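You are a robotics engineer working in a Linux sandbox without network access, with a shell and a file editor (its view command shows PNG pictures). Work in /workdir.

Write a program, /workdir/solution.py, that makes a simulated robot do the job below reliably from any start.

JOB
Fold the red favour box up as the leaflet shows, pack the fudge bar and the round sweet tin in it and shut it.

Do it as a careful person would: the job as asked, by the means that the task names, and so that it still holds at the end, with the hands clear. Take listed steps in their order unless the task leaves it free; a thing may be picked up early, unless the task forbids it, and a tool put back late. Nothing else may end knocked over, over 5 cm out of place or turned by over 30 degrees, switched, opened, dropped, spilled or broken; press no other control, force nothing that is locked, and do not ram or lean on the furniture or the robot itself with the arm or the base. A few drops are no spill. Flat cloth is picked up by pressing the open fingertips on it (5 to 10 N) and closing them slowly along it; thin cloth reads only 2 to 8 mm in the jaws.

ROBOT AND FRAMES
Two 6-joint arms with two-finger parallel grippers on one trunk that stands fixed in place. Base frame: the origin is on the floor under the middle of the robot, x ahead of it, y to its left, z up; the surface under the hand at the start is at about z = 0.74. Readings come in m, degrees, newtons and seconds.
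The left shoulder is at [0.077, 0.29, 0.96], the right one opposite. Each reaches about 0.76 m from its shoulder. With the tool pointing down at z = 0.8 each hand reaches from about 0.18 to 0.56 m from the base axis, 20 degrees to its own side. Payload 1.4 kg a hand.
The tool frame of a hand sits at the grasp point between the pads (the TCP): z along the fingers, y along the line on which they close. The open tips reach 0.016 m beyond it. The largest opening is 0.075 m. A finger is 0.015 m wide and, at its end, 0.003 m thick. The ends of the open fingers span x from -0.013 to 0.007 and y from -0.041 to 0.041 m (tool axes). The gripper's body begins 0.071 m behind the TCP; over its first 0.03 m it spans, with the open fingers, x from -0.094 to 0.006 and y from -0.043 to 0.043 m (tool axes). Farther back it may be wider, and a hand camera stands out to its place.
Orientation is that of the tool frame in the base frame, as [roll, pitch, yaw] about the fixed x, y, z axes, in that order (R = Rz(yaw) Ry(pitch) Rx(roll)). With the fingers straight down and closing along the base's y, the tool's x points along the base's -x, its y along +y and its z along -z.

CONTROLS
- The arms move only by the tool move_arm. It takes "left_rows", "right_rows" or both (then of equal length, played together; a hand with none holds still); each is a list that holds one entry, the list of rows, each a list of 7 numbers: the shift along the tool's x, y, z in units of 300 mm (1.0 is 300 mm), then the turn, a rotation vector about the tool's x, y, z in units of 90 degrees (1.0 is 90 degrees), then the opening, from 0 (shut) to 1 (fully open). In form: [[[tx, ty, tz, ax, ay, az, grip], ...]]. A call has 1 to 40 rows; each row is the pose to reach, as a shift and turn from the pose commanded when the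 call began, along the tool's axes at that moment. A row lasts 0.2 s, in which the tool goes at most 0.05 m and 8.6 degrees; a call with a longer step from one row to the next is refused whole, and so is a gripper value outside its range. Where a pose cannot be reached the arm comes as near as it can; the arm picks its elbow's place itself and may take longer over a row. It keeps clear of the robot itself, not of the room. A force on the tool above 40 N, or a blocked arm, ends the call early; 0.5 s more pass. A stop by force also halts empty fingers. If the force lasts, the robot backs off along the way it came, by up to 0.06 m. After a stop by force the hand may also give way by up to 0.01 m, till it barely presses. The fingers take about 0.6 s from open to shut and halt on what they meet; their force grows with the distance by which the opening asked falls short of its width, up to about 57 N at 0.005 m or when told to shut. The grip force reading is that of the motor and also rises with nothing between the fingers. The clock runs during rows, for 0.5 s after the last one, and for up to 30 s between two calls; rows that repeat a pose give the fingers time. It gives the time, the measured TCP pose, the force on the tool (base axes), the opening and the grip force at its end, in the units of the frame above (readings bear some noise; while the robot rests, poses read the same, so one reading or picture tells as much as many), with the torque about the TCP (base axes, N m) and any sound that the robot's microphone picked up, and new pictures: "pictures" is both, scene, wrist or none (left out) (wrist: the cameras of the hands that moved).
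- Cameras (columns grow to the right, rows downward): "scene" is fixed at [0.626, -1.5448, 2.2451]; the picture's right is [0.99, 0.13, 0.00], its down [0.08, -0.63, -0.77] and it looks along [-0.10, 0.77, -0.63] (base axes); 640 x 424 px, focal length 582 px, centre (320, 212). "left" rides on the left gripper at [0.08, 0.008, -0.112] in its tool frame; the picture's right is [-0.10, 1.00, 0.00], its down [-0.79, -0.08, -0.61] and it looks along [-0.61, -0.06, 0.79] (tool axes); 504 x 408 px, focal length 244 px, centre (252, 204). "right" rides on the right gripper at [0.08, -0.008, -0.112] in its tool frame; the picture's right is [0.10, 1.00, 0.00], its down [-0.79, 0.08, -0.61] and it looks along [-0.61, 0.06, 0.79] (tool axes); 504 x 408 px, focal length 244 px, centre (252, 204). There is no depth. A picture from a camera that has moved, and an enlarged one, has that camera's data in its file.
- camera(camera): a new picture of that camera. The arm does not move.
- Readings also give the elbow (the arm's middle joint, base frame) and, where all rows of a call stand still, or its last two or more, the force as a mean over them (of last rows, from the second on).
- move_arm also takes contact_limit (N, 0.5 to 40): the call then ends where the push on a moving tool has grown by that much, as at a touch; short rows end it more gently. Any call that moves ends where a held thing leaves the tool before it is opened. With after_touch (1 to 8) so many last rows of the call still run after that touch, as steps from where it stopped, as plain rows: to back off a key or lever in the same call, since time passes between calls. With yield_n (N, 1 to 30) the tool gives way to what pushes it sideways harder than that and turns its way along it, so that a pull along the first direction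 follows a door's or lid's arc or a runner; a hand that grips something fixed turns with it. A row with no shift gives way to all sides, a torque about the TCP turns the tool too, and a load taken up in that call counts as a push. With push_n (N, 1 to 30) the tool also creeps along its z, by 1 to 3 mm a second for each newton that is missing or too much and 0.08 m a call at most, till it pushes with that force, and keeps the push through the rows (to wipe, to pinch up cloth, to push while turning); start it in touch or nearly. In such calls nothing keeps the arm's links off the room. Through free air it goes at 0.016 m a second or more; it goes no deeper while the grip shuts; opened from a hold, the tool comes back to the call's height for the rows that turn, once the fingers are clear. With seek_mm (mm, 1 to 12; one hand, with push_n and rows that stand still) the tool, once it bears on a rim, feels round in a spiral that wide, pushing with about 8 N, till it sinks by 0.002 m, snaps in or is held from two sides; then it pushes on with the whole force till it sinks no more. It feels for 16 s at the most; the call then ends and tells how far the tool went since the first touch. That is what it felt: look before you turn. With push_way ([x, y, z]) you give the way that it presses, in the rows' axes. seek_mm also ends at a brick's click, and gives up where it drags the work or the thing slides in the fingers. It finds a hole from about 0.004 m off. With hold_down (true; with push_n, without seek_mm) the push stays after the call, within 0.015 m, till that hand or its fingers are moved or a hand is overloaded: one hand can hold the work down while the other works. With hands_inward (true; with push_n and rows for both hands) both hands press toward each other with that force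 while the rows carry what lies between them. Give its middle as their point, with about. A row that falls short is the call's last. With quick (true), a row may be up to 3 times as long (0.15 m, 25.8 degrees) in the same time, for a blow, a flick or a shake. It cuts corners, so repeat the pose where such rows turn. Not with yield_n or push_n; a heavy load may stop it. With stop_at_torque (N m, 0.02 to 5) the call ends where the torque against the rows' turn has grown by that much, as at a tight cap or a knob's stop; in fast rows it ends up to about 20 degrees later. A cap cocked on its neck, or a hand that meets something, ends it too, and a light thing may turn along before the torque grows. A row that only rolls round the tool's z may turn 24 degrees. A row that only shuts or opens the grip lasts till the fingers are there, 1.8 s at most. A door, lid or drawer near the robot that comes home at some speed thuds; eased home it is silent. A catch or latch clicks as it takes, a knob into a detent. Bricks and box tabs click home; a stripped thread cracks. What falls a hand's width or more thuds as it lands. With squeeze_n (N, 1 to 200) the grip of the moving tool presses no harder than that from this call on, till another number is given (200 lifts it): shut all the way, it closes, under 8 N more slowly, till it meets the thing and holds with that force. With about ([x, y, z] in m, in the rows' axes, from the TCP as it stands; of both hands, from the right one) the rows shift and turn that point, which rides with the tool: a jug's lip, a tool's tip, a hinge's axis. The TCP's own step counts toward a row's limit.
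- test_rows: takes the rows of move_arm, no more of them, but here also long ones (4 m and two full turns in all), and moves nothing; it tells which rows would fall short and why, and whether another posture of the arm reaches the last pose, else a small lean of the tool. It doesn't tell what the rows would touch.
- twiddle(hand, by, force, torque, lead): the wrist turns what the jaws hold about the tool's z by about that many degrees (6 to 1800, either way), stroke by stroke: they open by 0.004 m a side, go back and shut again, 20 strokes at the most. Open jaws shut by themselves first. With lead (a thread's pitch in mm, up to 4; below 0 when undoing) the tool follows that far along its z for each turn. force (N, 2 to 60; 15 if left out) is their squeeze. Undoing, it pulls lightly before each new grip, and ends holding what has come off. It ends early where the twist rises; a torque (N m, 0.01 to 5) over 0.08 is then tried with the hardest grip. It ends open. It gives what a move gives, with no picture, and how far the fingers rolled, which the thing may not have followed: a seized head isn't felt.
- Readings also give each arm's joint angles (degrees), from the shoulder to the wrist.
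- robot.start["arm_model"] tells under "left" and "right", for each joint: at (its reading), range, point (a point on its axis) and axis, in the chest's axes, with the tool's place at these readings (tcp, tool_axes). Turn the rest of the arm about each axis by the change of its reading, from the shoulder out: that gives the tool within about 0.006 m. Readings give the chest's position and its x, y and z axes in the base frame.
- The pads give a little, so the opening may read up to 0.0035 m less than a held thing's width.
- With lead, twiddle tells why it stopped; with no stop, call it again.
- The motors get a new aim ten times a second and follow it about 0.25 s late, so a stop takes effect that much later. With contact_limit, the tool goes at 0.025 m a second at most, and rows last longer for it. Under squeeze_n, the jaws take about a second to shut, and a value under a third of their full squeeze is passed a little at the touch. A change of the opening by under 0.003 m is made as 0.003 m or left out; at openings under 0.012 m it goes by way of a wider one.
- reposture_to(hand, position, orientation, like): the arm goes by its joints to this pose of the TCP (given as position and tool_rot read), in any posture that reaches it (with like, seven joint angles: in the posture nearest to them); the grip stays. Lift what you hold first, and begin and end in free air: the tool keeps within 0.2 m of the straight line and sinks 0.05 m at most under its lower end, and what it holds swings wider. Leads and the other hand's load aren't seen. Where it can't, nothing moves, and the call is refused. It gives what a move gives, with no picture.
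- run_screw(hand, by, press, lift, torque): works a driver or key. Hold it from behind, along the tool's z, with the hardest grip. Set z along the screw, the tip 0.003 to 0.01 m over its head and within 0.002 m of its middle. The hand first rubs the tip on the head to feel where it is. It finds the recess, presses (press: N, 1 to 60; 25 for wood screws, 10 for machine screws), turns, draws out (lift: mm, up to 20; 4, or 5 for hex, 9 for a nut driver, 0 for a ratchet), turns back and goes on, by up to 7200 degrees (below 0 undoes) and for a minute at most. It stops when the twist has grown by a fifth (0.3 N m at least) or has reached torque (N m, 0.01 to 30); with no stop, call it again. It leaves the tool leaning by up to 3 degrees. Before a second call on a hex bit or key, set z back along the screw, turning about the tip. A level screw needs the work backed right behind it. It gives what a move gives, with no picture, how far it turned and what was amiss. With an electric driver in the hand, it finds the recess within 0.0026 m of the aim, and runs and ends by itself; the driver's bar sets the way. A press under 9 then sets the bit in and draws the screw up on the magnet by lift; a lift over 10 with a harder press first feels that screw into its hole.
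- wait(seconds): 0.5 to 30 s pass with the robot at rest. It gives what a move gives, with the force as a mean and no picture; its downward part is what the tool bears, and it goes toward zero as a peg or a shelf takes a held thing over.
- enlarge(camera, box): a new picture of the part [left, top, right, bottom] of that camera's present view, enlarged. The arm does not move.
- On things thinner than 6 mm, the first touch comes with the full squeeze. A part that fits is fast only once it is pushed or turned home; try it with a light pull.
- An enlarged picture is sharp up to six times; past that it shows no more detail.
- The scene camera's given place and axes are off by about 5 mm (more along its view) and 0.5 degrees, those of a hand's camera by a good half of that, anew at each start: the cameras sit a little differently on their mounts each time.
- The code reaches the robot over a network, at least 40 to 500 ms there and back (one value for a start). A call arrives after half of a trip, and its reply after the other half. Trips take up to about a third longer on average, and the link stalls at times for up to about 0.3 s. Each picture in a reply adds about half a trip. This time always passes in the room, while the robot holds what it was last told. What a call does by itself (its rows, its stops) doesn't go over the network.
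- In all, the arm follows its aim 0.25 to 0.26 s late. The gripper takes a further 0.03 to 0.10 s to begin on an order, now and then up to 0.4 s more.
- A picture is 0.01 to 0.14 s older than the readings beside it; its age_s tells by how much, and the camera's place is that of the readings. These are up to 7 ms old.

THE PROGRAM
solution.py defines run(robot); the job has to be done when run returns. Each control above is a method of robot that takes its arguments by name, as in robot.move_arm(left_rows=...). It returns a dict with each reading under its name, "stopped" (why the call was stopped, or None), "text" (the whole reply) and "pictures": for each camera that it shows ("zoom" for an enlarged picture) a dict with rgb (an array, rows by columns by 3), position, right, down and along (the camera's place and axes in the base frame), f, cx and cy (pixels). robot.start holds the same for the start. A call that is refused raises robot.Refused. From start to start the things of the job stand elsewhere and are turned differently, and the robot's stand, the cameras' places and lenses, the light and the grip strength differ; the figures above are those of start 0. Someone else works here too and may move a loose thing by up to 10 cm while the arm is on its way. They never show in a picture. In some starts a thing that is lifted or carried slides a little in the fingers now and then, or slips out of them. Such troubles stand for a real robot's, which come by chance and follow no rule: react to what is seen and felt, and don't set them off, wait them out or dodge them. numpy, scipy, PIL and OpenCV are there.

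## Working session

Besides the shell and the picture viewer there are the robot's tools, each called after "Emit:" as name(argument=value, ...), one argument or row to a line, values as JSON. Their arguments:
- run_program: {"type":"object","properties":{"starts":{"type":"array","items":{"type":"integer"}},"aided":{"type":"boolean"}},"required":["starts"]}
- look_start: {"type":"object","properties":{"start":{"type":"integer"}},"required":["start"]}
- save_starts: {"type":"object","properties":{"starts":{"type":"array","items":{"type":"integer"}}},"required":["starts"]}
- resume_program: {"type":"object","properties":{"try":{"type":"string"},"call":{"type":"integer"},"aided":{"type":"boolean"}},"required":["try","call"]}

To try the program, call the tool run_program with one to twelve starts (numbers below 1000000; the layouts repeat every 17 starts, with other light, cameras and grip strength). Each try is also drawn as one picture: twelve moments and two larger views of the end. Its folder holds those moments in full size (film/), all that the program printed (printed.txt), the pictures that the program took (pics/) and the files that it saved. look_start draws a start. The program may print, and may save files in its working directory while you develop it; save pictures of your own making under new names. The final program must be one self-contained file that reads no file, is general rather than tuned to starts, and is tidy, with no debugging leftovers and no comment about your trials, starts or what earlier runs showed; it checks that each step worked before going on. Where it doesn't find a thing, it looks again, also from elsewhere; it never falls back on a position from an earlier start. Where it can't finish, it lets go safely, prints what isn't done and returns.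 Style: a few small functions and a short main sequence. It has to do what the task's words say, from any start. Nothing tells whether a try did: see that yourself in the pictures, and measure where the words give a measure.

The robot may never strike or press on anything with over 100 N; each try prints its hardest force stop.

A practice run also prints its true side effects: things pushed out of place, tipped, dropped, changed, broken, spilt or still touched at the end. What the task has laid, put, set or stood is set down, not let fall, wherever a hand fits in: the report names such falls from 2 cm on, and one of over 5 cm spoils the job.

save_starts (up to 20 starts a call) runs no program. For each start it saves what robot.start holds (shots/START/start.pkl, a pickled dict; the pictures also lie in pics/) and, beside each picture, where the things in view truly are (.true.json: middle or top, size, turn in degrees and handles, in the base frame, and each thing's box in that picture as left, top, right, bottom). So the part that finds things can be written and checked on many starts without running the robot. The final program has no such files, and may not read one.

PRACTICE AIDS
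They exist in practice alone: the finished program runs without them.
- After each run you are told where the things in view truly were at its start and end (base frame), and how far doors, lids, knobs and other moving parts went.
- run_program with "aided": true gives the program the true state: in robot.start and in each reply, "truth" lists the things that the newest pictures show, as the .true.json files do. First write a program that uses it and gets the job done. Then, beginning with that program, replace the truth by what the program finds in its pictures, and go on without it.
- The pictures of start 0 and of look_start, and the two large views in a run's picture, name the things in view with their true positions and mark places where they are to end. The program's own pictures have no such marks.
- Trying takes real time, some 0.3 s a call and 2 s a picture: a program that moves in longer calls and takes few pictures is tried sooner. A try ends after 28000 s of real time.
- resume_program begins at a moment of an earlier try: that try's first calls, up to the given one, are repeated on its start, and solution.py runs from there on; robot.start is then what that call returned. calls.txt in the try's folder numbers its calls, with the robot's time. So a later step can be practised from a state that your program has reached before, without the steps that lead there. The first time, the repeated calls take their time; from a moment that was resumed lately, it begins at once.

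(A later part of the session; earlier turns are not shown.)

Emit:
run_program(
  starts=[101,104,87],
)

```text
start 101: the program ran to its end; ended at 1029 s after 655 calls; force stops 0; side effects: favour right front ear is still touched; favour left front ear is still touched; favour left back ear is still touched; picture: runs/088_start101/film.png
truly, at the start (base frame, m): red favour box middle [0.415, 0.213, 0.741], turned -58.0 degrees; fudge bar middle [0.499, -0.256, 0.758], turned -5.0 degrees; red favour box inside top [0.419, 0.215, 0.743], turned -58.0 degrees; round sweet tin middle [0.515, -0.152, 0.759], turned -9.0 degrees; shredded paper tuft middle [0.378, -0.616, 0.983], turned -60.0 degrees; left small pail handle middle [0.397, -0.658, 0.929], turned to -0.0 degrees (shut 0.0, open 266.0); red favour box front wall middle [0.331, 0.161, 0.741], turned to 0.0 degrees (shut 90.0, open 0.0); small tin pail middle [0.362, -0.678, 0.925], turned -60.0 degrees; red favour box left front ear middle [0.261, 0.277, 0.741], turned to -0.0 degrees (shut 90.0, open 0.0); red favour box right front ear middle [0.403, 0.047, 0.741], turned to -0.0 degrees (shut 90.0, open 0.0); red favour box left outer wall middle [0.341, 0.333, 0.741], turned to 0.0 degrees (shut 90.0, open 0.0); red favour box right outer wall middle [0.489, 0.093, 0.741], turned to 0.0 degrees (shut 90.0, open 0.0); red favour box left wall top middle [0.323, 0.364, 0.741], turned to 0.0 degrees (shut 90.0, open 0.0); red favour box right wall top middle [0.508, 0.062, 0.741], turned to 0.0 degrees (shut 90.0, open 0.0); red favour box back wall middle [0.5, 0.265, 0.741], turned to -0.0 degrees (shut 90.0, open 0.0); red favour box left inner wall middle [0.304, 0.394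, 0.741], turned to 0.0 degrees (shut 90.0, open 0.0)
truly, at the end (base frame, m): red favour box middle [0.366, 0.216, 0.758], turned -82.0 degrees; fudge bar middle [0.499, -0.256, 0.758], turned -5.0 degrees; red favour box inside top [0.37, 0.217, 0.76], turned -82.0 degrees; round sweet tin middle [0.515, -0.152, 0.759], turned -9.0 degrees; red favour box right front ear middle [0.343, 0.106, 0.808], turned to 77.8 degrees (shut 90.0, open 0.0); red favour box left front ear middle [0.305, 0.332, 0.772], turned to 58.1 degrees (shut 90.0, open 0.0); red favour box left back ear middle [0.39, 0.345, 0.772], turned to 57.1 degrees (shut 90.0, open 0.0); red favour box left outer wall middle [0.345, 0.354, 0.741], turned to 9.1 degrees (shut 90.0, open 0.0); red favour box right inner wall middle [0.387, 0.074, 0.842], turned to 73.7 degrees (shut 90.0, open 0.0); red favour box left lid wing middle [0.42, 0.366, 0.869], turned to -1.4 degrees (shut 90.0, open 0.0); red favour box right outer wall middle [0.385, 0.083, 0.794], turned to 25.0 degrees (shut 90.0, open 0.0); red favour box left wall top middle [0.34, 0.389, 0.742], turned to 1.0 degrees (shut 90.0, open 0.0); red favour box front wall middle [0.297, 0.211, 0.79], turned to 87.0 degrees (shut 90.0, open 0.0); red favour box right wall top middle [0.389, 0.055, 0.815], turned to 23.4 degrees (shut 90.0, open 0.0); red favour box back wall middle [0.432, 0.231, 0.791], turned to 86.8 degrees (shut 90.0, open 0.0); red favour box left inner wall middle [0.335, 0.424, 0.743], turned to 0.9 degrees (shut 90.0, open 0.0)
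truly, parts that move: left small pail handle turns from 0 (shut) to 266 (open) degrees: -0 at the start, -0 to -0 on the way, -0 at the end; red favour box front wall turns from 90 (shut) to 0 (open) degrees: 0 at the start, 0 to 135.2 on the way, 87 at the end; red favour box left front ear turns from 90 (shut) to 0 (open) degrees: -0 at the start, -1.3 to 87.3 on the way, 58.1 at the end; red favour box right front ear turns from 90 (shut) to 0 (open) degrees: -0 at the start, -1.3 to 96.7 on the way, 77.8 at the end; red favour box left outer wall turns from 90 (shut) to 0 (open) degrees: 0 at the start, 0 to 9.1 on the way, 9.1 at the end; red favour box right outer wall turns from 90 (shut) to 0 (open) degrees: 0 at the start, -1.9 to 90.3 on the way, 25 at the end; red favour box left wall top turns from 90 (shut) to 0 (open) degrees: 0 at the start, 0 to 1.4 on the way, 1 at the end; red favour box right wall top turns from 90 (shut) to 0 (open) degrees: 0 at the start, 0 to 74 on the way, 23.4 at the end

start 104: the program ran to its end; ended at 628 s after 355 calls; force stops 0; side effects: favour front is still touched; picture: runs/088_start104/film.png
truly, at the start (base frame, m): red favour box middle [0.269, 0.249, 0.741], turned -28.0 degrees; fudge bar middle [0.633, 0.028, 0.758], turned 137.0 degrees; red favour box inside top [0.271, 0.252, 0.743], turned -28.0 degrees; round sweet tin middle [0.556, -0.043, 0.759], turned 133.0 degrees; red favour box lid middle [0.363, 0.421, 0.741], turned to 0.0 degrees (shut 90.0, open 0.0); red favour box back wall middle [0.316, 0.336, 0.741], turned to -0.0 degrees (shut 90.0, open 0.0); red favour box right lid wing middle [0.47, 0.365, 0.741], turned to 0.0 degrees (shut 90.0, open 0.0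); red favour box right back ear middle [0.434, 0.27, 0.741], turned to 0.0 degrees (shut 90.0, open 0.0); red favour box tuck flap middle [0.407, 0.504, 0.741], turned to -0.0 degrees (shut 90.0, open 0.0); red favour box left lid wing middle [0.257, 0.48, 0.741], turned to 0.0 degrees (shut 90.0, open 0.0); red favour box left back ear middle [0.197, 0.399, 0.741], turned to 0.0 degrees (shut 90.0, open 0.0); red favour box right outer wall middle [0.393, 0.181, 0.741], turned to 0.0 degrees (shut 90.0, open 0.0); red favour box left outer wall middle [0.145, 0.316, 0.741], turned to 0.0 degrees (shut 90.0, open 0.0); red favour box right wall top middle [0.424, 0.164, 0.741], turned to 0.0 degrees (shut 90.0, open 0.0); red favour box right inner wall middle [0.455, 0.147, 0.741], turned to 0.0 degrees (shut 90.0, open 0.0); red favour box front wall middle [0.222, 0.162, 0.741], turned to 0.0 degrees (shut 90.0, open 0.0)
truly, at the end (base frame, m): red favour box middle [0.375, 0.183, 0.742], turned -86.0 degrees; fudge bar middle [0.633, 0.028, 0.758], turned 137.0 degrees; red favour box inside top [0.379, 0.184, 0.743], turned -86.0 degrees; round sweet tin middle [0.556, -0.044, 0.759], turned 133.0 degrees; red favour box left wall top middle [0.368, 0.288, 0.806], turned to 94.9 degrees (shut 90.0, open 0.0); red favour box front wall middle [0.307, 0.179, 0.774], turned to 88.8 degrees (shut 90.0, open 0.0); red favour box left inner wall middle [0.368, 0.285, 0.774], turned to 85.5 degrees (shut 90.0, open 0.0); red favour box left outer wall middle [0.367, 0.292, 0.774], turned to 89.6 degrees (shut 90.0, open 0.0); red favour box left front ear middle [0.331, 0.286, 0.773], turned to 89.6 degrees (shut 90.0, open 0.0); red favour box right inner wall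 middle [0.381, 0.082, 0.774], turned to 86.7 degrees (shut 90.0, open 0.0); red favour box right wall top middle [0.381, 0.078, 0.806], turned to 92.7 degrees (shut 90.0, open 0.0); red favour box right outer wall middle [0.382, 0.075, 0.774], turned to 89.6 degrees (shut 90.0, open 0.0); red favour box left back ear middle [0.404, 0.291, 0.773], turned to 89.6 degrees (shut 90.0, open 0.0); red favour box left lid wing middle [0.437, 0.309, 0.873], turned to -1.3 degrees (shut 90.0, open 0.0); red favour box right back ear middle [0.418, 0.081, 0.773], turned to 89.6 degrees (shut 90.0, open 0.0); red favour box lid middle [0.444, 0.188, 0.871], turned to -1.5 degrees (shut 90.0, open 0.0)
truly, parts that move: red favour box lid turns from 90 (shut) to 0 (open) degrees: 0 at the start, -1.5 to 7.9 on the way, -1.5 at the end; red favour box back wall turns from 90 (shut) to 0 (open) degrees: -0 at the start, -0.1 to 123.3 on the way, 88.6 at the end; red favour box right lid wing turns from 90 (shut) to 0 (open) degrees: 0 at the start, 0 to 1.2 on the way, 0.5 at the end; red favour box right back ear turns from 90 (shut) to 0 (open) degrees: 0 at the start, 0 to 170 on the way, 89.6 at the end; red favour box tuck flap turns from 90 (shut) to 0 (open) degrees: -0 at the start, -0 to -0 on the way, -0 at the end; red favour box left lid wing turns from 90 (shut) to 0 (open) degrees: 0 at the start, -1.4 to 0.4 on the way, -1.3 at the end; red favour box left back ear turns from 90 (shut) to 0 (open) degrees: 0 at the start, 0 to 89.6 on the way, 89.6 at the end; red favour box right outer wall turns from 90 (shut) to 0 (open) degrees: 0 at the start, -0.1 to 90.4 on the way, 89.6 at the end

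start 87: the program ran to its end; ended at 883 s after 534 calls; force stops 6, the hardest at 52 N; side effects: none; picture: runs/088_start87/film.png
truly, at the start (base frame, m): red favour box middle [0.269, 0.249, 0.741], turned -28.0 degrees; fudge bar middle [0.633, 0.028, 0.758], turned 137.0 degrees; red favour box inside top [0.271, 0.252, 0.743], turned -28.0 degrees; round sweet tin middle [0.556, -0.043, 0.759], turned 133.0 degrees; red favour box back wall middle [0.316, 0.336, 0.741], turned to -0.0 degrees (shut 90.0, open 0.0); red favour box right back ear middle [0.434, 0.27, 0.741], turned to 0.0 degrees (shut 90.0, open 0.0); red favour box lid middle [0.362, 0.421, 0.741], turned to 0.0 degrees (shut 90.0, open 0.0); red favour box right outer wall middle [0.393, 0.181, 0.741], turned to 0.0 degrees (shut 90.0, open 0.0); red favour box right lid wing middle [0.47, 0.365, 0.741], turned to 0.0 degrees (shut 90.0, open 0.0); red favour box left back ear middle [0.197, 0.399, 0.741], turned to 0.0 degrees (shut 90.0, open 0.0); red favour box right wall top middle [0.424, 0.164, 0.741], turned to 0.0 degrees (shut 90.0, open 0.0); red favour box front wall middle [0.222, 0.162, 0.741], turned to 0.0 degrees (shut 90.0, open 0.0); red favour box left outer wall middle [0.145, 0.316, 0.741], turned to 0.0 degrees (shut 90.0, open 0.0); red favour box left lid wing middle [0.256, 0.48, 0.741], turned to 0.0 degrees (shut 90.0, open 0.0); red favour box right inner wall middle [0.455, 0.148, 0.741], turned to 0.0 degrees (shut 90.0, open 0.0); red favour box right front ear middle [0.341, 0.098, 0.741], turned to -0.0 degrees (shut 90.0, open 0.0)
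truly, at the end (base frame, m): red favour box middle [0.435, 0.264, 0.786], turned -123.0 degrees; fudge bar middle [0.635, 0.026, 0.758], turned 136.0 degrees; red favour box inside top [0.438, 0.262, 0.784], turned -123.0 degrees; round sweet tin middle [0.557, -0.044, 0.759], turned 132.0 degrees; red favour box left front ear middle [0.448, 0.392, 0.872], turned to 72.1 degrees (shut 90.0, open 0.0); red favour box front wall middle [0.371, 0.306, 0.848], turned to -7.8 degrees (shut 90.0, open 0.0); red favour box right inner wall middle [0.381, 0.088, 0.843], turned to 23.2 degrees (shut 90.0, open 0.0); red favour box right front ear middle [0.321, 0.199, 0.871], turned to 67.7 degrees (shut 90.0, open 0.0); red favour box right wall top middle [0.377, 0.116, 0.822], turned to -14.2 degrees (shut 90.0, open 0.0); red favour box left outer wall middle [0.514, 0.381, 0.789], turned to 6.1 degrees (shut 90.0, open 0.0); red favour box right outer wall middle [0.376, 0.146, 0.803], turned to 46.8 degrees (shut 90.0, open 0.0); red favour box left wall top middle [0.535, 0.409, 0.791], turned to 0.1 degrees (shut 90.0, open 0.0); red favour box left inner wall middle [0.557, 0.437, 0.794], turned to 0.2 degrees (shut 90.0, open 0.0); red favour box right back ear middle [0.441, 0.134, 0.775], turned to 89.5 degrees (shut 90.0, open 0.0); red favour box right lid wing middle [0.519, 0.064, 0.758], turned to -3.0 degrees (shut 90.0, open 0.0); red favour box left back ear middle [0.564, 0.321, 0.772], turned to 62.4 degrees (shut 90.0, open 0.0)
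truly, parts that move: red favour box back wall turns from 90 (shut) to 0 (open) degrees: -0 at the start, -0.1 to 122.1 on the way, 50 at the end; red favour box right back ear turns from 90 (shut) to 0 (open) degrees: 0 at the start, 0 to 170.4 on the way, 89.5 at the end; red favour box lid turns from 90 (shut) to 0 (open) degrees: 0 at the start, -1.6 to 7.8 on the way, -0.2 at the end; red favour box right outer wall turns from 90 (shut) to 0 (open) degrees: 0 at the start, -0.1 to 90.9 on the way, 46.8 at the end; red favour box right lid wing turns from 90 (shut) to 0 (open) degrees: 0 at the start, -3.6 to 25.6 on the way, -3 at the end; red favour box left back ear turns from 90 (shut) to 0 (open) degrees: 0 at the start, 0 to 84.5 on the way, 62.4 at the end; red favour box right wall top turns from 90 (shut) to 0 (open) degrees: 0 at the start, -52.6 to 65.7 on the way, -14.2 at the end; red favour box front wall turns from 90 (shut) to 0 (open) degrees: 0 at the start, -29.5 to 135.5 on the way, -7.8 at the end
```

```bash
cd /workdir/dev; cat src/*.py > ../solution.py; ./brief 088; awk '{m=0;for(i=2;i<=NF;i++){n=split($i,a,"/");for(j=1;j<=n;j++)if(a[j]+0>m)m=a[j]+0};printf "%s ",m}' /tmp/rw.out; echo; for s in 101 87; do echo == $s; awk '/^MARK ears/,0' ../runs/088_start$s/log.txt | sed -n '/look raise_flap/,$p' | head -42 | cut -c1-170; done
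```

```text
== start101: sur47 front128 back173 ears219 2x[tabs of the right inner wall have not clicked home] [box is not to be seen] [tabs of the right inner wall have not clicked home] ! FAILED: the box is not to be seen 
== start104: sur48 front125 back188 ears235 sr298 sl355 
== start87: sur48 front130 back186 ears233 [tabs of the right inner wall have not clicked home] 381 14 (right): at 48 N  382 7 (right): at 49 N  383 7 (right): at 52 N  [right inner wall does not roll over] 418 13 (right): at 40 N  419 7 (right): at 48 N  420 9 (right): at 48 N  [right inner wall does not roll over] [box is not to be seen] ! FAILED: the box is not to be seen 
0 1 0 2 1 0 87 1 0 0 7 18 1 113 1 88 2 1 1 16 4 1 0 1 
== 101
+ 232 look raise_flap 0.86 (363 172 -87) fw:76 bw:45 rfe:86 rbe:85 row:42 rwt:4 riw:3 rlw:1 lfe:88 lbe:81
. 233 let_go l -77 -79 79 e 1 4 0 F 1 0 -2 w40.2/0  
+ 237 look take_hold 0.91 (363 172 -87) fw:77 bw:46 rfe:87 rbe:86 row:41 rwt:4 riw:2 rlw:1 lfe:87 lbe:80
+ 241 look confirm 0.88 (363 171 -87) fw:77 bw:46 rfe:86 rbe:86 row:40 rwt:4 riw:3 rlw:1 lfe:87 lbe:80
. 242 take_hold r 56 -73 31 e 1 0 1 F 1 -1 2 w2.2/54  
. 243 end_front r 56 -65 30 e 0 4 -2 F -1 -1 8 w2.2/54  
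+ 247 look confirm 0.79 (369 173 -87) fw:84 bw:47 rfe:87 rbe:86 row:39 rwt:6 riw:4 rlw:1 lfe:86 lbe:82
. 249 rop_walls l -110 -8 58 e -1 -9 -4 F -2 2 23 w74.6/0  
. 250 let_go r 77 -74 79 e -3 0 -1 F -3 2 -1 w40.2/0  
. 251 rop_walls l -110 -4 58 e -1 -6 -4 F -1 -2 23 w74.3/0  
+ 254 look prop_walls 0.74 (369 174 -87) fw:89 bw:88 rfe:86 rbe:86 row:37 rwt:6 riw:5 rlw:1 lfe:86 lbe:84
+ 258 look confirm 0.82 (370 174 -87) fw:89 bw:87 rfe:85 rbe:86 row:41 rwt:3 riw:1 rlw:-2 lfe:84 lbe:81
. 259 twist r 131 71 139 e 1 0 1 F -1 3 6 w2.1/54  
. 260 twist r 153 46 183 e -2 4 -1 F -1 2 0 w30.1/0  
+ 263 look twist 0.85 (371 174 -87) fw:91 bw:87 rfe:88 rbe:87 row:43 rwt:2 riw:-1 rlw:25 lfe:88 lbe:82
+ 267 look confirm 0.88 (370 174 -87) fw:90 bw:87 rfe:87 rbe:87 row:41 rwt:4 riw:-0 rlw:24 lfe:87 lbe:80
. 268 twist r 128 59 138 e 1 -1 -1 F 3 -3 1 w2.1/54  
. 269 twist r 170 80 174 e -1 5 -1 F 0 0 -2 w30.1/0  
+ 272 look twist 0.77* (371 176 -87) fw:91 bw:85 rfe:86 rbe:85 row:40 rwt:4 riw:0 rlw:-5 lfe:81 lbe:84
+ 276 look confirm 0.83 (369 174 -87) fw:92 bw:85 rfe:87 rbe:86 row:37 rwt:4 riw:0 rlw:-3 lfe:84 lbe:83
. 277 roll_flap r 97 3 11 e 0 3 1 F 3 -2 2 w25.8/1  
. 278 roke_down r 104 3 13 e -1 3 -2 F -2 2 -3 w8.4/54  
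. 279 clench r 105 3 13 e 0 3 -2 F -4 5 -2 w8.5/34  
. 280 clench r 105 3 13 e 0 3 -2 F -4 4 -2 w8.5/33  
. 281 clench r 104 3 13 e -1 3 -2 F 0 -1 -2 w8.4/54  
. 282 roke_down r 114 1 4 e 10 -2 -9 F -4 -2 25 w8.5/34  
. 283 roke_down r 115 0 -3 e 11 -3 -7 F -6 -2 27 w9.0/24  
. 284 roke_down r 115 1 -9 e 11 -2 -6 F -5 -2 27 w9.1/23  
. 285 roke_down r 116 1 -12 e 12 -2 -3 F -4 -5 35 w9.0/17  
. 286 roke_down r 108 6 -1 e -8 5 8 F 2 -4 10 w9.0/17  
. 287 roke_down r 105 8 3 e -4 2 4 F 1 -1 1 w20.2/0  
. 288 seat_tabs r 101 5 19 e -4 5 0 F -1 1 -4 w20.2/1  
. 289 roke_down r 105 2 15 e 0 2 0 F 0 -1 1 w8.5/41  
. 290 clench r 105 2 14 e 0 2 -1 F -3 3 6 w8.5/33  
. 291 clench r 105 2 14 e 0 2 -1 F -3 2 5 w8.5/33  
. 292 clench r 105 2 14 e 0 2 -1 F 1 -1 3 w8.4/54  
. 293 roke_down r 115 -1 5 e 10 -3 -9 F -6 -1 26 w8.5/34  
. 294 roke_down r 116 -1 -3 e 11 -3 -8 F -6 -2 27 w9.0/24  
. 295 roke_down r 116 0 -10 e 11 -3 -7 F -6 -1 28 w9.0/24  
. 296 roke_down r 116 -1 -12 e 11 -3 -2 F -2 -5 36 w9.0/17  
. 297 roke_down r 109 5 -1 e -8 5 8 F 1 -4 11 w9.0/16  
. 298 roke_down r 103 7 3 e -6 3 4 F 0 -1 0 w20.0/0  
== 87
+ 246 look raise_flap 0.73 (359 184 -86) fw:73 bw:43 rfe:87 rbe:89 row:40 rwt:5 riw:3 rlw:-1 lfe:86 lbe:81
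. 247 let_go l -77 -84 85 e 0 4 3 F 0 0 -1 w40.3/0  
+ 251 look take_hold 0.78 (359 184 -86) fw:73 bw:44 rfe:86 rbe:89 row:41 rwt:5 riw:4 rlw:-1 lfe:84 lbe:79
+ 255 look confirm 0.78 (359 184 -86) fw:74 bw:44 rfe:86 rbe:89 row:41 rwt:9 riw:6 rlw:-1 lfe:85 lbe:79
. 256 take_hold r 53 -75 28 e -2 0 -2 F 0 0 3 w2.2/56  
. 257 end_front r 52 -65 28 e -1 4 -2 F 0 -1 11 w2.2/56  
+ 261 look confirm 0.77 (364 186 -86) fw:84 bw:45 rfe:87 rbe:90 row:41 rwt:10 riw:5 rlw:-1 lfe:86 lbe:80
. 263 rop_walls l -113 -6 57 e -3 -7 -5 F -1 3 18 w74.8/0  
. 264 let_go r 75 -75 77 e -1 0 0 F -4 1 -1 w40.3/0  
. 265 rop_walls l -114 -3 58 e -4 -5 -4 F 1 -2 19 w74.5/0  
+ 268 look prop_walls 0.76 (363 187 -86) fw:87 bw:89 rfe:87 rbe:89 row:44 rwt:7 riw:2 rlw:-1 lfe:85 lbe:81
+ 272 look confirm 0.78 (363 189 -86) fw:88 bw:87 rfe:86 rbe:89 row:42 rwt:8 riw:2 rlw:1 lfe:84 lbe:79
. 273 twist r 132 69 136 e 2 1 -2 F 1 1 2 w2.2/56  
. 274 twist r 151 40 183 e -4 2 -1 F -1 3 0 w30.2/0  
+ 277 look twist 0.74 (363 189 -86) fw:90 bw:87 rfe:87 rbe:89 row:44 rwt:6 riw:0 rlw:25 lfe:83 lbe:79
+ 281 look confirm 0.75 (363 187 -86) fw:90 bw:87 rfe:87 rbe:89 row:44 rwt:8 riw:1 rlw:25 lfe:82 lbe:78
. 282 twist r 127 58 138 e 0 1 -1 F 3 -5 0 w2.2/56  
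. 283 twist r 166 73 180 e 0 1 0 F 0 0 -1 w30.0/0  
+ 286 look twist 0.68** (362 195 -86) fw:91 bw:90 rfe:91 rbe:89 row:44 rwt:8 riw:0 rlw:-5 lfe:85 lbe:67
+ 290 look confirm 0.77* (363 193 -85) fw:91 bw:90 rfe:91 rbe:88 row:46 rwt:8 riw:0 rlw:-3 lfe:88 lbe:70
. 291 roll_flap r 101 2 10 e 4 2 0 F 4 -2 3 w26.3/2  
. 292 roke_down r 109 1 13 e 4 1 -2 F 3 -1 0 w8.4/56  
. 293 clench r 109 2 14 e 4 2 -1 F -2 3 -1 w8.7/29  
. 294 clench r 109 2 14 e 4 2 -1 F -1 3 -1 w8.7/30  
. 295 clench r 109 2 13 e 4 2 -2 F -2 1 0 w8.4/56  
. 296 roke_down r 117 -3 3 e 8 -4 -10 F -8 2 21 w8.7/29  
. 297 roke_down r 119 -4 -4 e 10 -6 -7 F -3 -1 28 w8.7/24  
. 298 roke_down r 120 -4 -9 e 10 -6 -5 F -4 -2 30 w9.0/25  
. 299 roke_down r 120 -4 -11 e 10 -6 -7 F -4 -1 28 w9.0/17  
. 300 roke_down r 113 3 -1 e -6 7 7 F 3 -4 13 w9.0/16  
. 301 roke_down r 114 5 3 e 1 2 3 F 4 -3 1 w19.9/0  
. 302 seat_tabs r 104 2 17 e -1 2 -2 F 1 1 -4 w20.2/2  
. 303 roke_down r 108 1 14 e 3 1 -1 F 0 1 0 w8.4/42  
. 304 clench r 108 1 14 e 3 1 -1 F 1 1 1 w8.4/42  
. 305 clench r 108 1 13 e 3 1 -2 F 0 1 1 w8.4/42  
. 306 clench r 109 0 12 e 4 0 -3 F -2 3 0 w8.4/42  
. 307 roke_down r 117 -4 1 e 8 -5 -11 F -4 -1 17 w8.7/29  
. 308 roke_down r 119 -5 -5 e 10 -6 -6 F -6 1 26 w8.7/23  
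. 309 roke_down r 120 -5 -9 e 11 -6 -5 F -3 -2 31 w9.0/25  
. 310 roke_down r 120 -5 -11 e 11 -6 -6 F -7 0 28 w9.0/16  
. 311 roke_down r 112 1 1 e -7 6 9 F -3 3 8 w9.0/16  
. 312 roke_down r 110 4 6 e -2 3 5 F 3 -4 0 w19.9/0  
```

```bash
cd /workdir/dev; awk '{printf "%s ", $2}' /tmp/rw.out; echo; grep -E "[ /](1[0-9]|[2-9][0-9]|1[0-9][0-9]|[7-9])( |/|$)" /tmp/rw.out | cut -c1-200; for d in ../runs/08[245]_* ../runs/088_start104; do grep -A3 "look prop_walls" $d/log.txt | grep "look confirm" | head -1 | grep -o -E " (bw|fw):-?[0-9]+" | tr -d '\n' | sed 's/[fb]w://g'; echo -n " n$(awk '/^MARK ears/,/^MARK sr/' $d/log.txt | grep -c roke_down)|"; done; echo; awk '/^MARK ears/,0' ../runs/088_start104/log.txt | grep -E "look|MARK" | tail -11 | cut -c1-150
```

```text
-0 1 -2 1 0 -0 0 -1  -1 -1 1 1 113 1 41 1 1 1 1 0 1 -1 -1 
085_start79 0 0 0 1 1 2 1 -1 -1 -1 -0 87/-2 86/-2 -0/-1 -0/-1 -1/-1
085_start83 -1 -1 -1 -1 -1 -1 -1 -1 -1 -1 -1 -1/-2 -1/-2 -1/-1 1/-2 7/-1
085_start84 1 1 1 1 1 1 0 0 1 1 18/-3 18/-2 15/-2 2/-1 0/-1
084_start64 113 104 102 102 102 102 101 1 1 1 2 -0 6 9/-1 2/-0 4/-0 -0/-2 -1/-1
084_start66 41 41 41 41 40 41 49 49 48 48 48 49 53 52 52 51 52 51 52 69 86 88 87 88 87/-2 86/-2 87/-1 87/-1 88/-1 87/-2
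084_start70 1 1 0 1 -1 -1 -1 -0 -2 -2 -2 -2 -2/16 -2/-2 -2/-2 -1/-1 -1/-1
 89 87 n5| 89 89 n5| 89 87 n6| 89 87 n6| 89 88 n6| 90 87 n6| 89 87 n5| 90 87 n5| 89 88 n5| 89 87 n5| 89 87 n6| 88 88 n5| 89 86 n5| 89 86 n5| 90 88 n5| 89 88 n56| 89 87 n5| 89 87 n5| 90 88 n5| 89 87 n6| 93 85 n112| 87 88 n5| 90 87 n12| 89 88 n5| 90 88 n5| 91 86 n6| 89 87 n5| 90 88 n6| 88 88 n5| 91 86 n6| 90 87 n7| 89 87 n5| n0| 89 89 n5| 91 87 n5| 89 87 n5| 88 88 n6|
+ 293 look confirm 0.94 (361 185 -86) rlw:-0 lfe:83 lbe:75
MARK sr 298 t=529 (361 185 -86) rlw:-0 lfe:77 lbe:77
+ 302 look take_hold 0.88 (363 183 -86) rlw:-0 lfe:75 lbe:71
+ 306 look confirm 0.89 (362 183 -87) rlw:-1 lfe:76 lbe:71
+ 313 look confirm 0.92 (367 183 -87) rlw:-0 lfe:76 lbe:72
+ 317 look sweep 0.92 (367 183 -87) rlw:-0 lfe:76 lbe:86
+ 322 look confirm 0.93 (367 182 -87) rlw:-0 lfe:78 lbe:88
+ 329 look raise_flap 0.76 (368 182 -87) rlw:-1 lfe:85 lbe:85 low:44 lwt:1 liw:3 llw:-0
+ 334 look confirm 0.81 (368 179 -87) rlw:-0 lfe:87 lbe:87 low:42 lwt:1 liw:2 llw:-1
+ 349 look confirm 0.87 (365 182 -86) rlw:-0 llw:-1
MARK sl 355 t=628 (365 182 -86) rlw:-0 llw:-1
```

```bash
cd /workdir/dev; awk '/^MARK back/,/^MARK ears/' ../runs/084_start66/log.txt | cut -c1-150 | tail -16; for d in ../runs/08[2458]_*; do awk '/^MARK back/,/^MARK ears/' $d/log.txt | grep -B1 "sweep r" | head -1 | grep -o -E "\([^)]*\)" | tr -d '\n'; done; echo; cat > /tmp/sw.py <<'E'
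from ld import *
import re
for d in ['084_start66','084_start63','084_start65','085_start73','085_start74','085_start75','085_start76','088_start101']:
    log=open(f'/workdir/runs/{d}/log.txt').read().split('MARK back')[1]
    n=int(re.search(r'\+ (\d+) look confirm[^\n]*\n\. \d+ sweep r',log)[1])
    st=pickle.load(open(f'/workdir/runs/{d}/look{n:04d}.pkl','rb'))
    rig=Rig.__new__(Rig);rig.__dict__.update(st['rig']);rig.readings=st['readings']
    rig.tracker=Tracker.__new__(Tracker);rig.tracker.__dict__.update(st['tracker']);rig.room=Room();rig.room.__dict__.update(pickle.load(open(f'/workdir/runs/{d}/mark_back.pkl','rb'))['room'])
    L,R=rig.left,rig.right=rig.arms=Arm.__new__(Arm),Arm.__new__(Arm)
    for a,e in zip(rig.arms,st['arms']): a.__dict__.update(e);a.rig=rig
    crease='right back ear';start=rig.angle(crease)
    stops=[(start,0,15),*[(a,1.5,0) for a in np.linspace(start,172,9)],(172,2,0),(131,0,3),(90,0,10)]
    steps=R.plan(*(pushing(rig,crease,(155,102),{crease:a,'lid':(0,14,28)},p,o) for a,p,o in stops))
    print(d,np.round(rig.tracker.state[SLIDE]*(1e3,1e3,1)),np.round(st['after'][SLIDE]*(1e3,1e3,1)),round(rig.angle('back wall')))
    print('  dir',*['%d,%d,%d'%tuple(np.round(10*s.pose[:3,2]@rig.box[:3,:3])) for s in steps[::2]],' cam',*['%d,%d'%tuple(np.round(10*s.pose[:3,0]@rig.box[:3,:2])) for s in steps[::2]])
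    for sway in (0,15,30):
        o=[]
        for s,(a,_,_) in zip(steps,stops):
            P=rig.panels({crease:a,'lid':sway/2,'back wall':rig.angle('back wall')+sway/2})
            P={k:(T if 'lid' in k or 'tuck' in k else pose(5*Z)) for k,T in P.items()}
            o.append(int(1000*R.gaps(link_poses('right',joints_for('right',s.pose[None])),CARD,P)[0].min()))
        print('  sway',sway,*o)
E
./py /tmp/sw.py
```

```text
+ 174 look confirm 0.81*** (348 177 -86) fw:82 bw:46 lbe:82
. 175 sweep l -118 -20 32 e -2 1 -1 F 0 -2 0 w0.0/33  
+ 178 look sweep 0.83 (349 175 -86) fw:82 bw:46 lfe:86 lbe:81
. 179 let_go r 79 -77 72 e -2 1 -2 F -3 1 0 w40.1/0  
+ 183 look take_hold 0.79 (349 176 -86) fw:79 bw:46 lfe:86 lbe:82
+ 188 look confirm 0.74 (349 177 -86) fw:79 bw:46 lfe:86 lbe:82
. 189 take_hold l -55 -73 30 e 0 -1 -1 F -1 1 0 w2.4/50  
. 190 end_front l -54 -59 30 e 1 7 0 F -1 0 11 w2.4/50  
+ 194 look confirm 0.76* (358 175 -86) fw:90 bw:52 lfe:89 lbe:82
. 195 sweep r 116 55 59 e 0 0 -1 F -2 2 -1 w0.0/34  
+ 198 look sweep 0.73*** (361 183 -82) fw:90 bw:47 rbe:86 lfe:89 lbe:81
. 199 end_front l -55 -75 30 e 1 4 0 F -2 1 12 w2.4/50  
+ 204 look confirm 0.70** (356 179 -85) fw:82 bw:47 rbe:85 lfe:88 lbe:83
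. 205 sweep r 117 -21 31 e 1 -1 -1 F -2 3 -2 w0.0/35  
+ 208 look sweep 0.71** (356 177 -85) fw:82 bw:47 rfe:92 rbe:86 lfe:89 lbe:83
MARK ears 208 t=371 (356 177 -85) fw:82 bw:47 rfe:92 rbe:86 lfe:89 lbe:83
(364 133 -90)(371 186 -90)(375 -23 -90)(359 139 -85)(352 196 -98)(369 166 -87)(366 177 -88)(365 169 -94)(386 168 -87)(357 181 -91)(365 177 -91)(368 176 -90)(379 178 -89)(368 157 -87)(358 175 -86)(371 173 -88)(376 137 -88)(371 182 -89)(372 177 -87)(370 -13 -89)(361 139 -92)(364 184 -87)(350 193 -99)(369 163 -88)(385 181 -87)(365 167 -94)(374 167 -88)(375 133 -94)(363 183 -88)(382 165 -89)(370 178 -86)(358 179 -89)(371 164 -88)(372 167 -87)(370 180 -87)
084_start66 [348. 177. -86.] [358. 175. -86.] 46
  dir -7,-1,-7 -2,1,-10 -7,-3,-7 -6,-1,-8 -5,3,-8 -7,4,-7 -7,4,-7  cam -2,-9 -7,-7 -6,-3 -7,-4 -8,-5 -7,-5 -7,-5
  sway 0 47 28 41 48 45 33 37 35 29 9 9 40 52
  sway 15 43 18 24 37 28 19 20 21 20 4 4 32 48
  sway 30 46 6 9 30 21 3 2 4 1 -2 -2 21 39
084_start63 [362. 176. -89.] [368. 176. -90.] 50
  dir -7,-1,-7 -3,2,-9 -7,-1,-7 -9,1,-5 -7,5,-5 -6,7,-5 -6,7,-5  cam -2,-9 -6,-8 -6,-4 -4,-8 -6,-8 -8,-6 -8,-6
  sway 0 44 25 47 52 51 41 30 28 26 20 20 45 54
  sway 15 43 16 35 44 39 30 21 17 15 14 14 38 49
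  sway 30 49 8 18 35 27 21 14 7 3 8 8 30 40
084_start65 [359. 157. -87.] [368. 157. -87.] 49
  dir -7,-1,-7 -3,2,-9 -9,-1,-5 -7,1,-7 -5,5,-7 -5,5,-7 -5,5,-7  cam -2,-9 -7,-7 -3,-7 -5,-8 -7,-7 -8,-5 -8,-5
  sway 0 46 26 48 49 46 36 32 30 30 15 15 44 54
  sway 15 43 17 36 44 40 30 19 16 14 9 9 37 48
  sway 30 49 9 19 39 33 23 9 3 -2 1 1 27 39
085_start73 [343. 193. -99.] [350. 193. -99.] 45
  dir -7,-2,-7 -2,1,-10 -7,0,-7 -6,4,-7 -6,4,-7 -6,4,-7 -6,4,-7  cam 4,-9 -5,-9 -1,-10 0,-9 5,-5 5,-5 5,-5
  sway 0 6 11 29 22 25 39 50 43 32 19 19 45 54
  sway 15 23 6 16 24 16 17 35 35 25 12 12 38 48
  sway 30 37 1 0 24 12 5 5 11 15 0 0 28 38
085_start74 [361. 163. -87.] [369. 163. -88.] 45
  dir -7,-1,-7 -2,1,-10 -7,-3,-7 -6,-1,-8 -5,3,-8 -5,5,-7 -5,5,-7  cam -2,-9 -7,-7 -6,-3 -7,-4 -8,-5 -8,-5 -8,-5
  sway 0 47 27 40 46 44 31 35 34 28 17 17 44 54
  sway 15 43 17 23 36 27 17 18 19 18 10 10 37 49
  sway 30 46 5 8 29 20 2 1 2 0 3 3 29 39
085_start75 [373. 181. -87.] [385. 181. -87.] 48
  dir -9,2,-5 -3,2,-9 -7,-1,-7 -7,-1,-7 -7,3,-7 -5,5,-7 -5,5,-7  cam 1,-9 -7,-7 -6,-4 -6,-4 -7,-5 -8,-5 -8,-5
  sway 0 37 41 48 53 51 46 37 31 25 17 17 44 54
  sway 15 43 38 39 45 45 36 20 22 16 10 10 37 49
  sway 30 54 27 22 37 31 18 5 6 8 3 3 29 40
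085_start76 [358. 169. -94.] [365. 167. -94.] 49
  dir -7,-2,-7 -2,1,-10 -7,-4,-7 -6,1,-8 -6,4,-7 -6,6,-5 -6,6,-5  cam 3,-9 -6,-8 -7,-1 -7,-6 -7,-6 -8,-6 -8,-6
  sway 0 16 18 30 39 32 36 37 37 28 17 17 45 54
  sway 15 29 12 12 33 21 17 23 20 18 10 10 37 49
  sway 30 40 2 1 16 16 -1 2 6 5 5 5 29 39
088_start101 [365. 167. -87.] [372. 167. -87.] 48
  dir -7,-1,-7 -2,1,-10 -7,-3,-7 -7,-1,-7 -5,3,-8 -5,5,-7 -5,5,-7  cam -2,-9 -7,-7 -6,-3 -6,-4 -8,-5 -8,-5 -8,-5
  sway 0 46 26 38 44 40 46 34 32 27 16 16 44 54
  sway 15 43 17 19 35 24 28 18 17 15 9 9 37 48
  sway 30 47 4 4 29 18 7 3 -1 -1 2 2 28 39
```

```bash
cd /workdir/dev; cat > /tmp/e.py <<'E'
from ed import *
rm('g','straighten_wing')
sub('g','''            prop_walls(rig)
        straighten_wing(arm)
        roll_flap(arm)''','''            prop_walls(rig)
        roll_flap(arm)''')
sub('g','''            hold(arm.other, 90)
        else:''','''            hold(arm.other, 90)
        elif wing_is_bent(arm):
            prop_walls(rig)
            straighten_wing(arm)
            raise Failed("a bent lid wing was in the way, and the walls need propping anew")
        else:''')
sub('g','''def roll_flap(arm):''','''def wing_is_bent(arm):
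    """Whether the lid wing on this hand's side has been bent in, where it would catch the side flap."""
    rig, wing = arm.rig, f"{arm.hand} lid wing"
    rig.expect({wing: 0})
    rig.look()
    if 12 < rig.angle(wing) < 60:
        return True
    rig.lock([wing], 0)
    return False


def straighten_wing(arm):
    """Turn the lid wing back as far as the wrist can."""
    for far in (-28, -22, -16, -10):
        with suppress(Failed):
            return twist(arm, f"{arm.hand} lid wing", (130 * arm.side, 205), far)


def roll_flap(arm):''')
sub('g',''' | {wing: rig.angle(wing)})
''',''')
''')
sub('g','''def raise_flap(arm):
    rig, wing = arm.rig, f"{arm.hand} lid wing"
''','''def raise_flap(arm):
    rig = arm.rig
''')
sub('e','''    def lock(self, creases):
        """Note that these creases are now fixed at right angles."""''','''    def lock(self, creases, angle=90):
        """Note that these creases stay at this angle."""''')
sub('e','''self.tracker.state[slot(crease)] = 90
''','''self.tracker.state[slot(crease)] = angle
''')
E
./py /tmp/e.py; diff -r /tmp/src087 src | grep -v pycache | cut -c1-150; cat src/*.py > ../solution.py; python3 -m py_compile ../solution.py
cat > /tmp/of4.py <<'E'
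exec(open('/tmp/of.py').read().replace('/tmp/clean087.py','/workdir/solution.py').split("rig.lock(")[0])
rig.expect_box(on_table(0.36,0.175,-91))
rig.expect({'left front ear':86,'left back ear':80,'right front ear':85,'right back ear':76,'front wall':75,'back wall':47,'right outer wall':0,'right wall top':2,'right inner wall':1});rig.bent.clear()
for n in (260,267,274,279):
    if n==274: rig.expect({'right outer wall':42})
    P={'scene':pic(n,'zoom'),'left':pic(n+1,'left'),'right':pic(n+2,'right')}
    J={h:joints_for(h,(camera_of(P[h])@inv(rig.tracker.mounts[h]))[None])[0] for h in('left','right')}
    def view(camera,span=0):
        v=View(camera,P[camera],{h:(J[h],0.02) for h in J});rig.tracker.hide_robot(v);return v
    rig.view=view;rig.lock(['right lid wing'],0);rig.look()
    print(n,wing_is_bent(rig.right),rig.angle('right lid wing'),rig.locked)
E
./py /tmp/of4.py 087_start101
```

```text
diff -r /tmp/src087/e_rig.py src/e_rig.py
66,67c66,67
<     def lock(self, creases):
<         """Note that these creases are now fixed at right angles."""
---
>     def lock(self, creases, angle=90):
>         """Note that these creases stay at this angle."""
69c69
<             self.known[crease] = self.tracker.state[slot(crease)] = 90
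---
>             self.known[crease] = self.tracker.state[slot(crease)] = angle
diff -r /tmp/src087/f_handling.py src/f_handling.py
205c205
<     rig, rest = arm.rig, rest_after(far) + 4
---
>     rig, rest = arm.rig, max(rest_after(far) + 4, 0)
diff -r /tmp/src087/g_folding.py src/g_folding.py
196a197,214
> def wing_is_bent(arm):
>     """Whether the lid wing on this hand's side has been bent in, where it would catch the side flap."""
>     rig, wing = arm.rig, f"{arm.hand} lid wing"
>     rig.expect({wing: 0})
>     rig.look()
>     if 12 < rig.angle(wing) < 60:
>         return True
>     rig.lock([wing], 0)
>     return False
> 
> 
> def straighten_wing(arm):
>     """Turn the lid wing back as far as the wrist can."""
>     for far in (-28, -22, -16, -10):
>         with suppress(Failed):
>             return twist(arm, f"{arm.hand} lid wing", (130 * arm.side, 205), far)
> 
> 
279a298,301
>         elif wing_is_bent(arm):
>             prop_walls(rig)
>             straighten_wing(arm)
>             raise Failed("a bent lid wing was in the way, and the walls need propping anew")
287a310
>     rig.expect(dict.fromkeys({"left front ear", "left back ear"} - rig.locked, 77))
260 True 25.388839329741206 set()
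267 True 25.002239944852658 set()
274 True 25.053239821630648 set()
279 True 25.22614813373695 set()
```

Emit:
run_program(
  starts=[113,114,115,116,117,118,119,120,121,122],
)

```text
start 113: the program ran to its end; ended at 954 s after 504 calls; force stops 0; side effects: none; picture: runs/089_start113/film.png
truly, at the start (base frame, m): red favour box middle [0.367, 0.196, 0.741], turned -89.0 degrees; fudge bar middle [0.439, -0.191, 0.758], turned 132.0 degrees; red favour box inside top [0.371, 0.196, 0.743], turned -89.0 degrees; round sweet tin middle [0.356, -0.255, 0.759], turned 128.0 degrees; shredded paper tuft middle [0.278, -0.616, 0.983], turned -60.0 degrees; left small pail handle middle [0.297, -0.658, 0.929], turned to -0.0 degrees (shut 0.0, open 266.0); shredded paper tuft middle [0.324, -0.695, 0.983], turned -60.0 degrees; small tin pail middle [0.262, -0.678, 0.925], turned -60.0 degrees; shredded paper tuft middle [0.199, -0.661, 0.983], turned -60.0 degrees; red favour box front wall middle [0.268, 0.194, 0.741], turned to 0.0 degrees (shut 90.0, open 0.0); red favour box back wall middle [0.466, 0.197, 0.741], turned to -0.0 degrees (shut 90.0, open 0.0); shredded paper tuft middle [0.245, -0.74, 0.983], turned -60.0 degrees; red favour box right outer wall middle [0.369, 0.055, 0.741], turned to 0.0 degrees (shut 90.0, open 0.0); red favour box right front ear middle [0.271, 0.06, 0.741], turned to -0.0 degrees (shut 90.0, open 0.0); red favour box left outer wall middle [0.365, 0.337, 0.741], turned to 0.0 degrees (shut 90.0, open 0.0); red favour box right wall top middle [0.369, 0.019, 0.741], turned to 0.0 degrees (shut 90.0, open 0.0)
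truly, at the end (base frame, m): red favour box left wall top middle [0.318, 0.209, 0.806], turned to 93.1 degrees (shut 90.0, open 0.0); red favour box left outer wall middle [0.316, 0.212, 0.774], turned to 89.6 degrees (shut 90.0, open 0.0); red favour box left lid wing middle [0.323, 0.203, 0.78], turned to 89.1 degrees (shut 90.0, open 0.0); red favour box left inner wall middle [0.321, 0.206, 0.774], turned to 86.2 degrees (shut 90.0, open 0.0); sweets parts board middle [0.401, -0.221, 0.744], turned 128.0 degrees; red favour box lid middle [0.387, 0.129, 0.804], turned to 90.9 degrees (shut 90.0, open 0.0); red favour box back wall middle [0.437, 0.172, 0.774], turned to 91.2 degrees (shut 90.0, open 0.0); red favour box right wall top middle [0.455, 0.049, 0.806], turned to 92.1 degrees (shut 90.0, open 0.0); red favour box front wall middle [0.336, 0.086, 0.774], turned to 89.2 degrees (shut 90.0, open 0.0); red favour box right lid wing middle [0.45, 0.055, 0.78], turned to 89.1 degrees (shut 90.0, open 0.0); red favour box right outer wall middle [0.457, 0.047, 0.774], turned to 89.6 degrees (shut 90.0, open 0.0); red favour box right inner wall middle [0.452, 0.052, 0.774], turned to 87.3 degrees (shut 90.0, open 0.0)
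truly, parts that move: left small pail handle turns from 0 (shut) to 266 (open) degrees: -0 at the start, -0 to -0 on the way, -0 at the end; red favour box front wall turns from 90 (shut) to 0 (open) degrees: 0 at the start, 0 to 135.9 on the way, 89.2 at the end; red favour box back wall turns from 90 (shut) to 0 (open) degrees: -0 at the start, -0.1 to 124.2 on the way, 91.2 at the end; red favour box right outer wall turns from 90 (shut) to 0 (open) degrees: 0 at the start, -0.1 to 90.4 on the way, 89.6 at the end; red favour box right front ear turns from 90 (shut) to 0 (open) degrees: -0 at the start, -2 to 90 on the way, 89.6 at the end; red favour box left outer wall turns from 90 (shut) to 0 (open) degrees: 0 at the start, 0 to 90.3 on the way, 89.6 at the end; red favour box right wall top turns from 90 (shut) to 0 (open) degrees: 0 at the start, -0.1 to 98.5 on the way, 92.1 at the end; red favour box left front ear turns from 90 (shut) to 0 (open) degrees: -0 at the start, -2 to 89.9 on the way, 89.6 at the end
The box is folded, packed and shut.

start 114: the program ran to its end; ended at 1155 s after 569 calls; force stops 0; side effects: none; picture: runs/089_start114/film.png
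truly, at the start (base frame, m): red favour box middle [0.444, 0.228, 0.741], turned -76.0 degrees; fudge bar middle [0.495, -0.188, 0.758], turned 148.0 degrees; red favour box inside top [0.447, 0.229, 0.743], turned -76.0 degrees; round sweet tin middle [0.434, -0.274, 0.759], turned 144.0 degrees; shredded paper tuft middle [0.378, -0.616, 0.983], turned -60.0 degrees; shredded paper tuft middle [0.299, -0.661, 0.983], turned -60.0 degrees; left small pail handle middle [0.397, -0.658, 0.929], turned to -0.0 degrees (shut 0.0, open 266.0); small tin pail middle [0.362, -0.678, 0.925], turned -60.0 degrees; red favour box front wall middle [0.348, 0.204, 0.741], turned to 0.0 degrees (shut 90.0, open 0.0); red favour box right front ear middle [0.381, 0.073, 0.741], turned to -0.0 degrees (shut 90.0, open 0.0); red favour box left front ear middle [0.316, 0.335, 0.741], turned to -0.0 degrees (shut 90.0, open 0.0); red favour box right outer wall middle [0.477, 0.091, 0.741], turned to 0.0 degrees (shut 90.0, open 0.0); red favour box right wall top middle [0.486, 0.056, 0.741], turned to 0.0 degrees (shut 90.0, open 0.0); red favour box right inner wall middle [0.494, 0.022, 0.741], turned to 0.0 degrees (shut 90.0, open 0.0); water jug middle [-0.02, -0.57, 0.865], turned 90.0 degrees; red favour box left outer wall middle [0.41, 0.365, 0.741], turned to 0.0 degrees (shut 90.0, open 0.0)
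truly, at the end (base frame, m): red favour box left wall top middle [0.333, 0.212, 0.806], turned to 92.7 degrees (shut 90.0, open 0.0); red favour box left outer wall middle [0.331, 0.215, 0.774], turned to 89.6 degrees (shut 90.0, open 0.0); red favour box left lid wing middle [0.338, 0.206, 0.78], turned to 89.1 degrees (shut 90.0, open 0.0); red favour box left inner wall middle [0.336, 0.209, 0.774], turned to 86.7 degrees (shut 90.0, open 0.0); red favour box lid middle [0.402, 0.132, 0.804], turned to 90.9 degrees (shut 90.0, open 0.0); sweets parts board middle [0.466, -0.229, 0.744], turned 144.0 degrees; red favour box back wall middle [0.452, 0.175, 0.774], turned to 91.2 degrees (shut 90.0, open 0.0); red favour box right wall top middle [0.47, 0.052, 0.807], turned to 85.6 degrees (shut 90.0, open 0.0); red favour box front wall middle [0.35, 0.089, 0.774], turned to 89.2 degrees (shut 90.0, open 0.0); red favour box tuck flap middle [0.353, 0.091, 0.773], turned to 88.8 degrees (shut 90.0, open 0.0); red favour box right lid wing middle [0.464, 0.058, 0.78], turned to 89.1 degrees (shut 90.0, open 0.0); red favour box right outer wall middle [0.472, 0.049, 0.774], turned to 89.6 degrees (shut 90.0, open 0.0); red favour box right inner wall middle [0.467, 0.055, 0.775], turned to 93.8 degrees (shut 90.0, open 0.0)
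truly, parts that move: left small pail handle turns from 0 (shut) to 266 (open) degrees: -0 at the start, -0 to -0 on the way, -0 at the end; red favour box front wall turns from 90 (shut) to 0 (open) degrees: 0 at the start, 0 to 135 on the way, 89.2 at the end; red favour box right front ear turns from 90 (shut) to 0 (open) degrees: -0 at the start, -1 to 90 on the way, 89.6 at the end; red favour box left front ear turns from 90 (shut) to 0 (open) degrees: -0 at the start, -1 to 90 on the way, 89.6 at the end; red favour box right outer wall turns from 90 (shut) to 0 (open) degrees: 0 at the start, -0.1 to 90.4 on the way, 89.6 at the end; red favour box right wall top turns from 90 (shut) to 0 (open) degrees: 0 at the start, 0 to 87.2 on the way, 85.6 at the end; red favour box right inner wall turns from 90 (shut) to 0 (open) degrees: 0 at the start, 0 to 111.5 on the way, 93.8 at the end; red favour box left outer wall turns from 90 (shut) to 0 (open) degrees: 0 at the start, 0 to 90.4 on the way, 89.6 at the end
The box is folded, packed and shut.

start 115: the program ran to its end; ended at 1029 s after 557 calls; force stops 0; side effects: none; picture: runs/089_start115/film.png
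truly, at the start (base frame, m): red favour box middle [0.354, 0.257, 0.741], turned -62.0 degrees; fudge bar middle [0.577, -0.054, 0.758], turned -26.0 degrees; red favour box inside top [0.358, 0.259, 0.743], turned -62.0 degrees; round sweet tin middle [0.629, 0.037, 0.759], turned -30.0 degrees; red favour box front wall middle [0.267, 0.211, 0.741], turned to 0.0 degrees (shut 90.0, open 0.0); red favour box left front ear middle [0.204, 0.33, 0.741], turned to -0.0 degrees (shut 90.0, open 0.0); red favour box left outer wall middle [0.288, 0.382, 0.741], turned to 0.0 degrees (shut 90.0, open 0.0); red favour box back wall middle [0.442, 0.304, 0.741], turned to -0.0 degrees (shut 90.0, open 0.0); red favour box right front ear middle [0.332, 0.092, 0.741], turned to -0.0 degrees (shut 90.0, open 0.0); red favour box right outer wall middle [0.421, 0.133, 0.741], turned to 0.0 degrees (shut 90.0, open 0.0); red favour box left wall top middle [0.271, 0.413, 0.741], turned to 0.0 degrees (shut 90.0, open 0.0); red favour box left back ear middle [0.377, 0.422, 0.741], turned to 0.0 degrees (shut 90.0, open 0.0); red favour box right wall top middle [0.438, 0.102, 0.741], turned to 0.0 degrees (shut 90.0, open 0.0); red favour box left inner wall middle [0.254, 0.444, 0.741], turned to 0.0 degrees (shut 90.0, open 0.0); red favour box right back ear middle [0.504, 0.185, 0.741], turned to 0.0 degrees (shut 90.0, open 0.0); red favour box right inner wall middle [0.455, 0.07, 0.741], turned to 0.0 degrees (shut 90.0, open 0.0)
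truly, at the end (base frame, m): red favour box left wall top middle [0.332, 0.218, 0.806], turned to 92.9 degrees (shut 90.0, open 0.0); red favour box left outer wall middle [0.33, 0.221, 0.774], turned to 89.6 degrees (shut 90.0, open 0.0); red favour box left lid wing middle [0.337, 0.212, 0.78], turned to 89.1 degrees (shut 90.0, open 0.0); red favour box left inner wall middle [0.335, 0.215, 0.774], turned to 86.5 degrees (shut 90.0, open 0.0); red favour box lid middle [0.4, 0.138, 0.804], turned to 90.9 degrees (shut 90.0, open 0.0); red favour box back wall middle [0.45, 0.18, 0.774], turned to 91.2 degrees (shut 90.0, open 0.0); red favour box right wall top middle [0.468, 0.057, 0.806], turned to 92.1 degrees (shut 90.0, open 0.0); red favour box front wall middle [0.349, 0.095, 0.774], turned to 89.2 degrees (shut 90.0, open 0.0); red favour box right lid wing middle [0.463, 0.063, 0.78], turned to 89.1 degrees (shut 90.0, open 0.0); red favour box right outer wall middle [0.47, 0.055, 0.774], turned to 89.6 degrees (shut 90.0, open 0.0); red favour box right inner wall middle [0.465, 0.06, 0.774], turned to 87.2 degrees (shut 90.0, open 0.0); sweets parts board middle [0.603, -0.012, 0.744], turned -30.0 degrees
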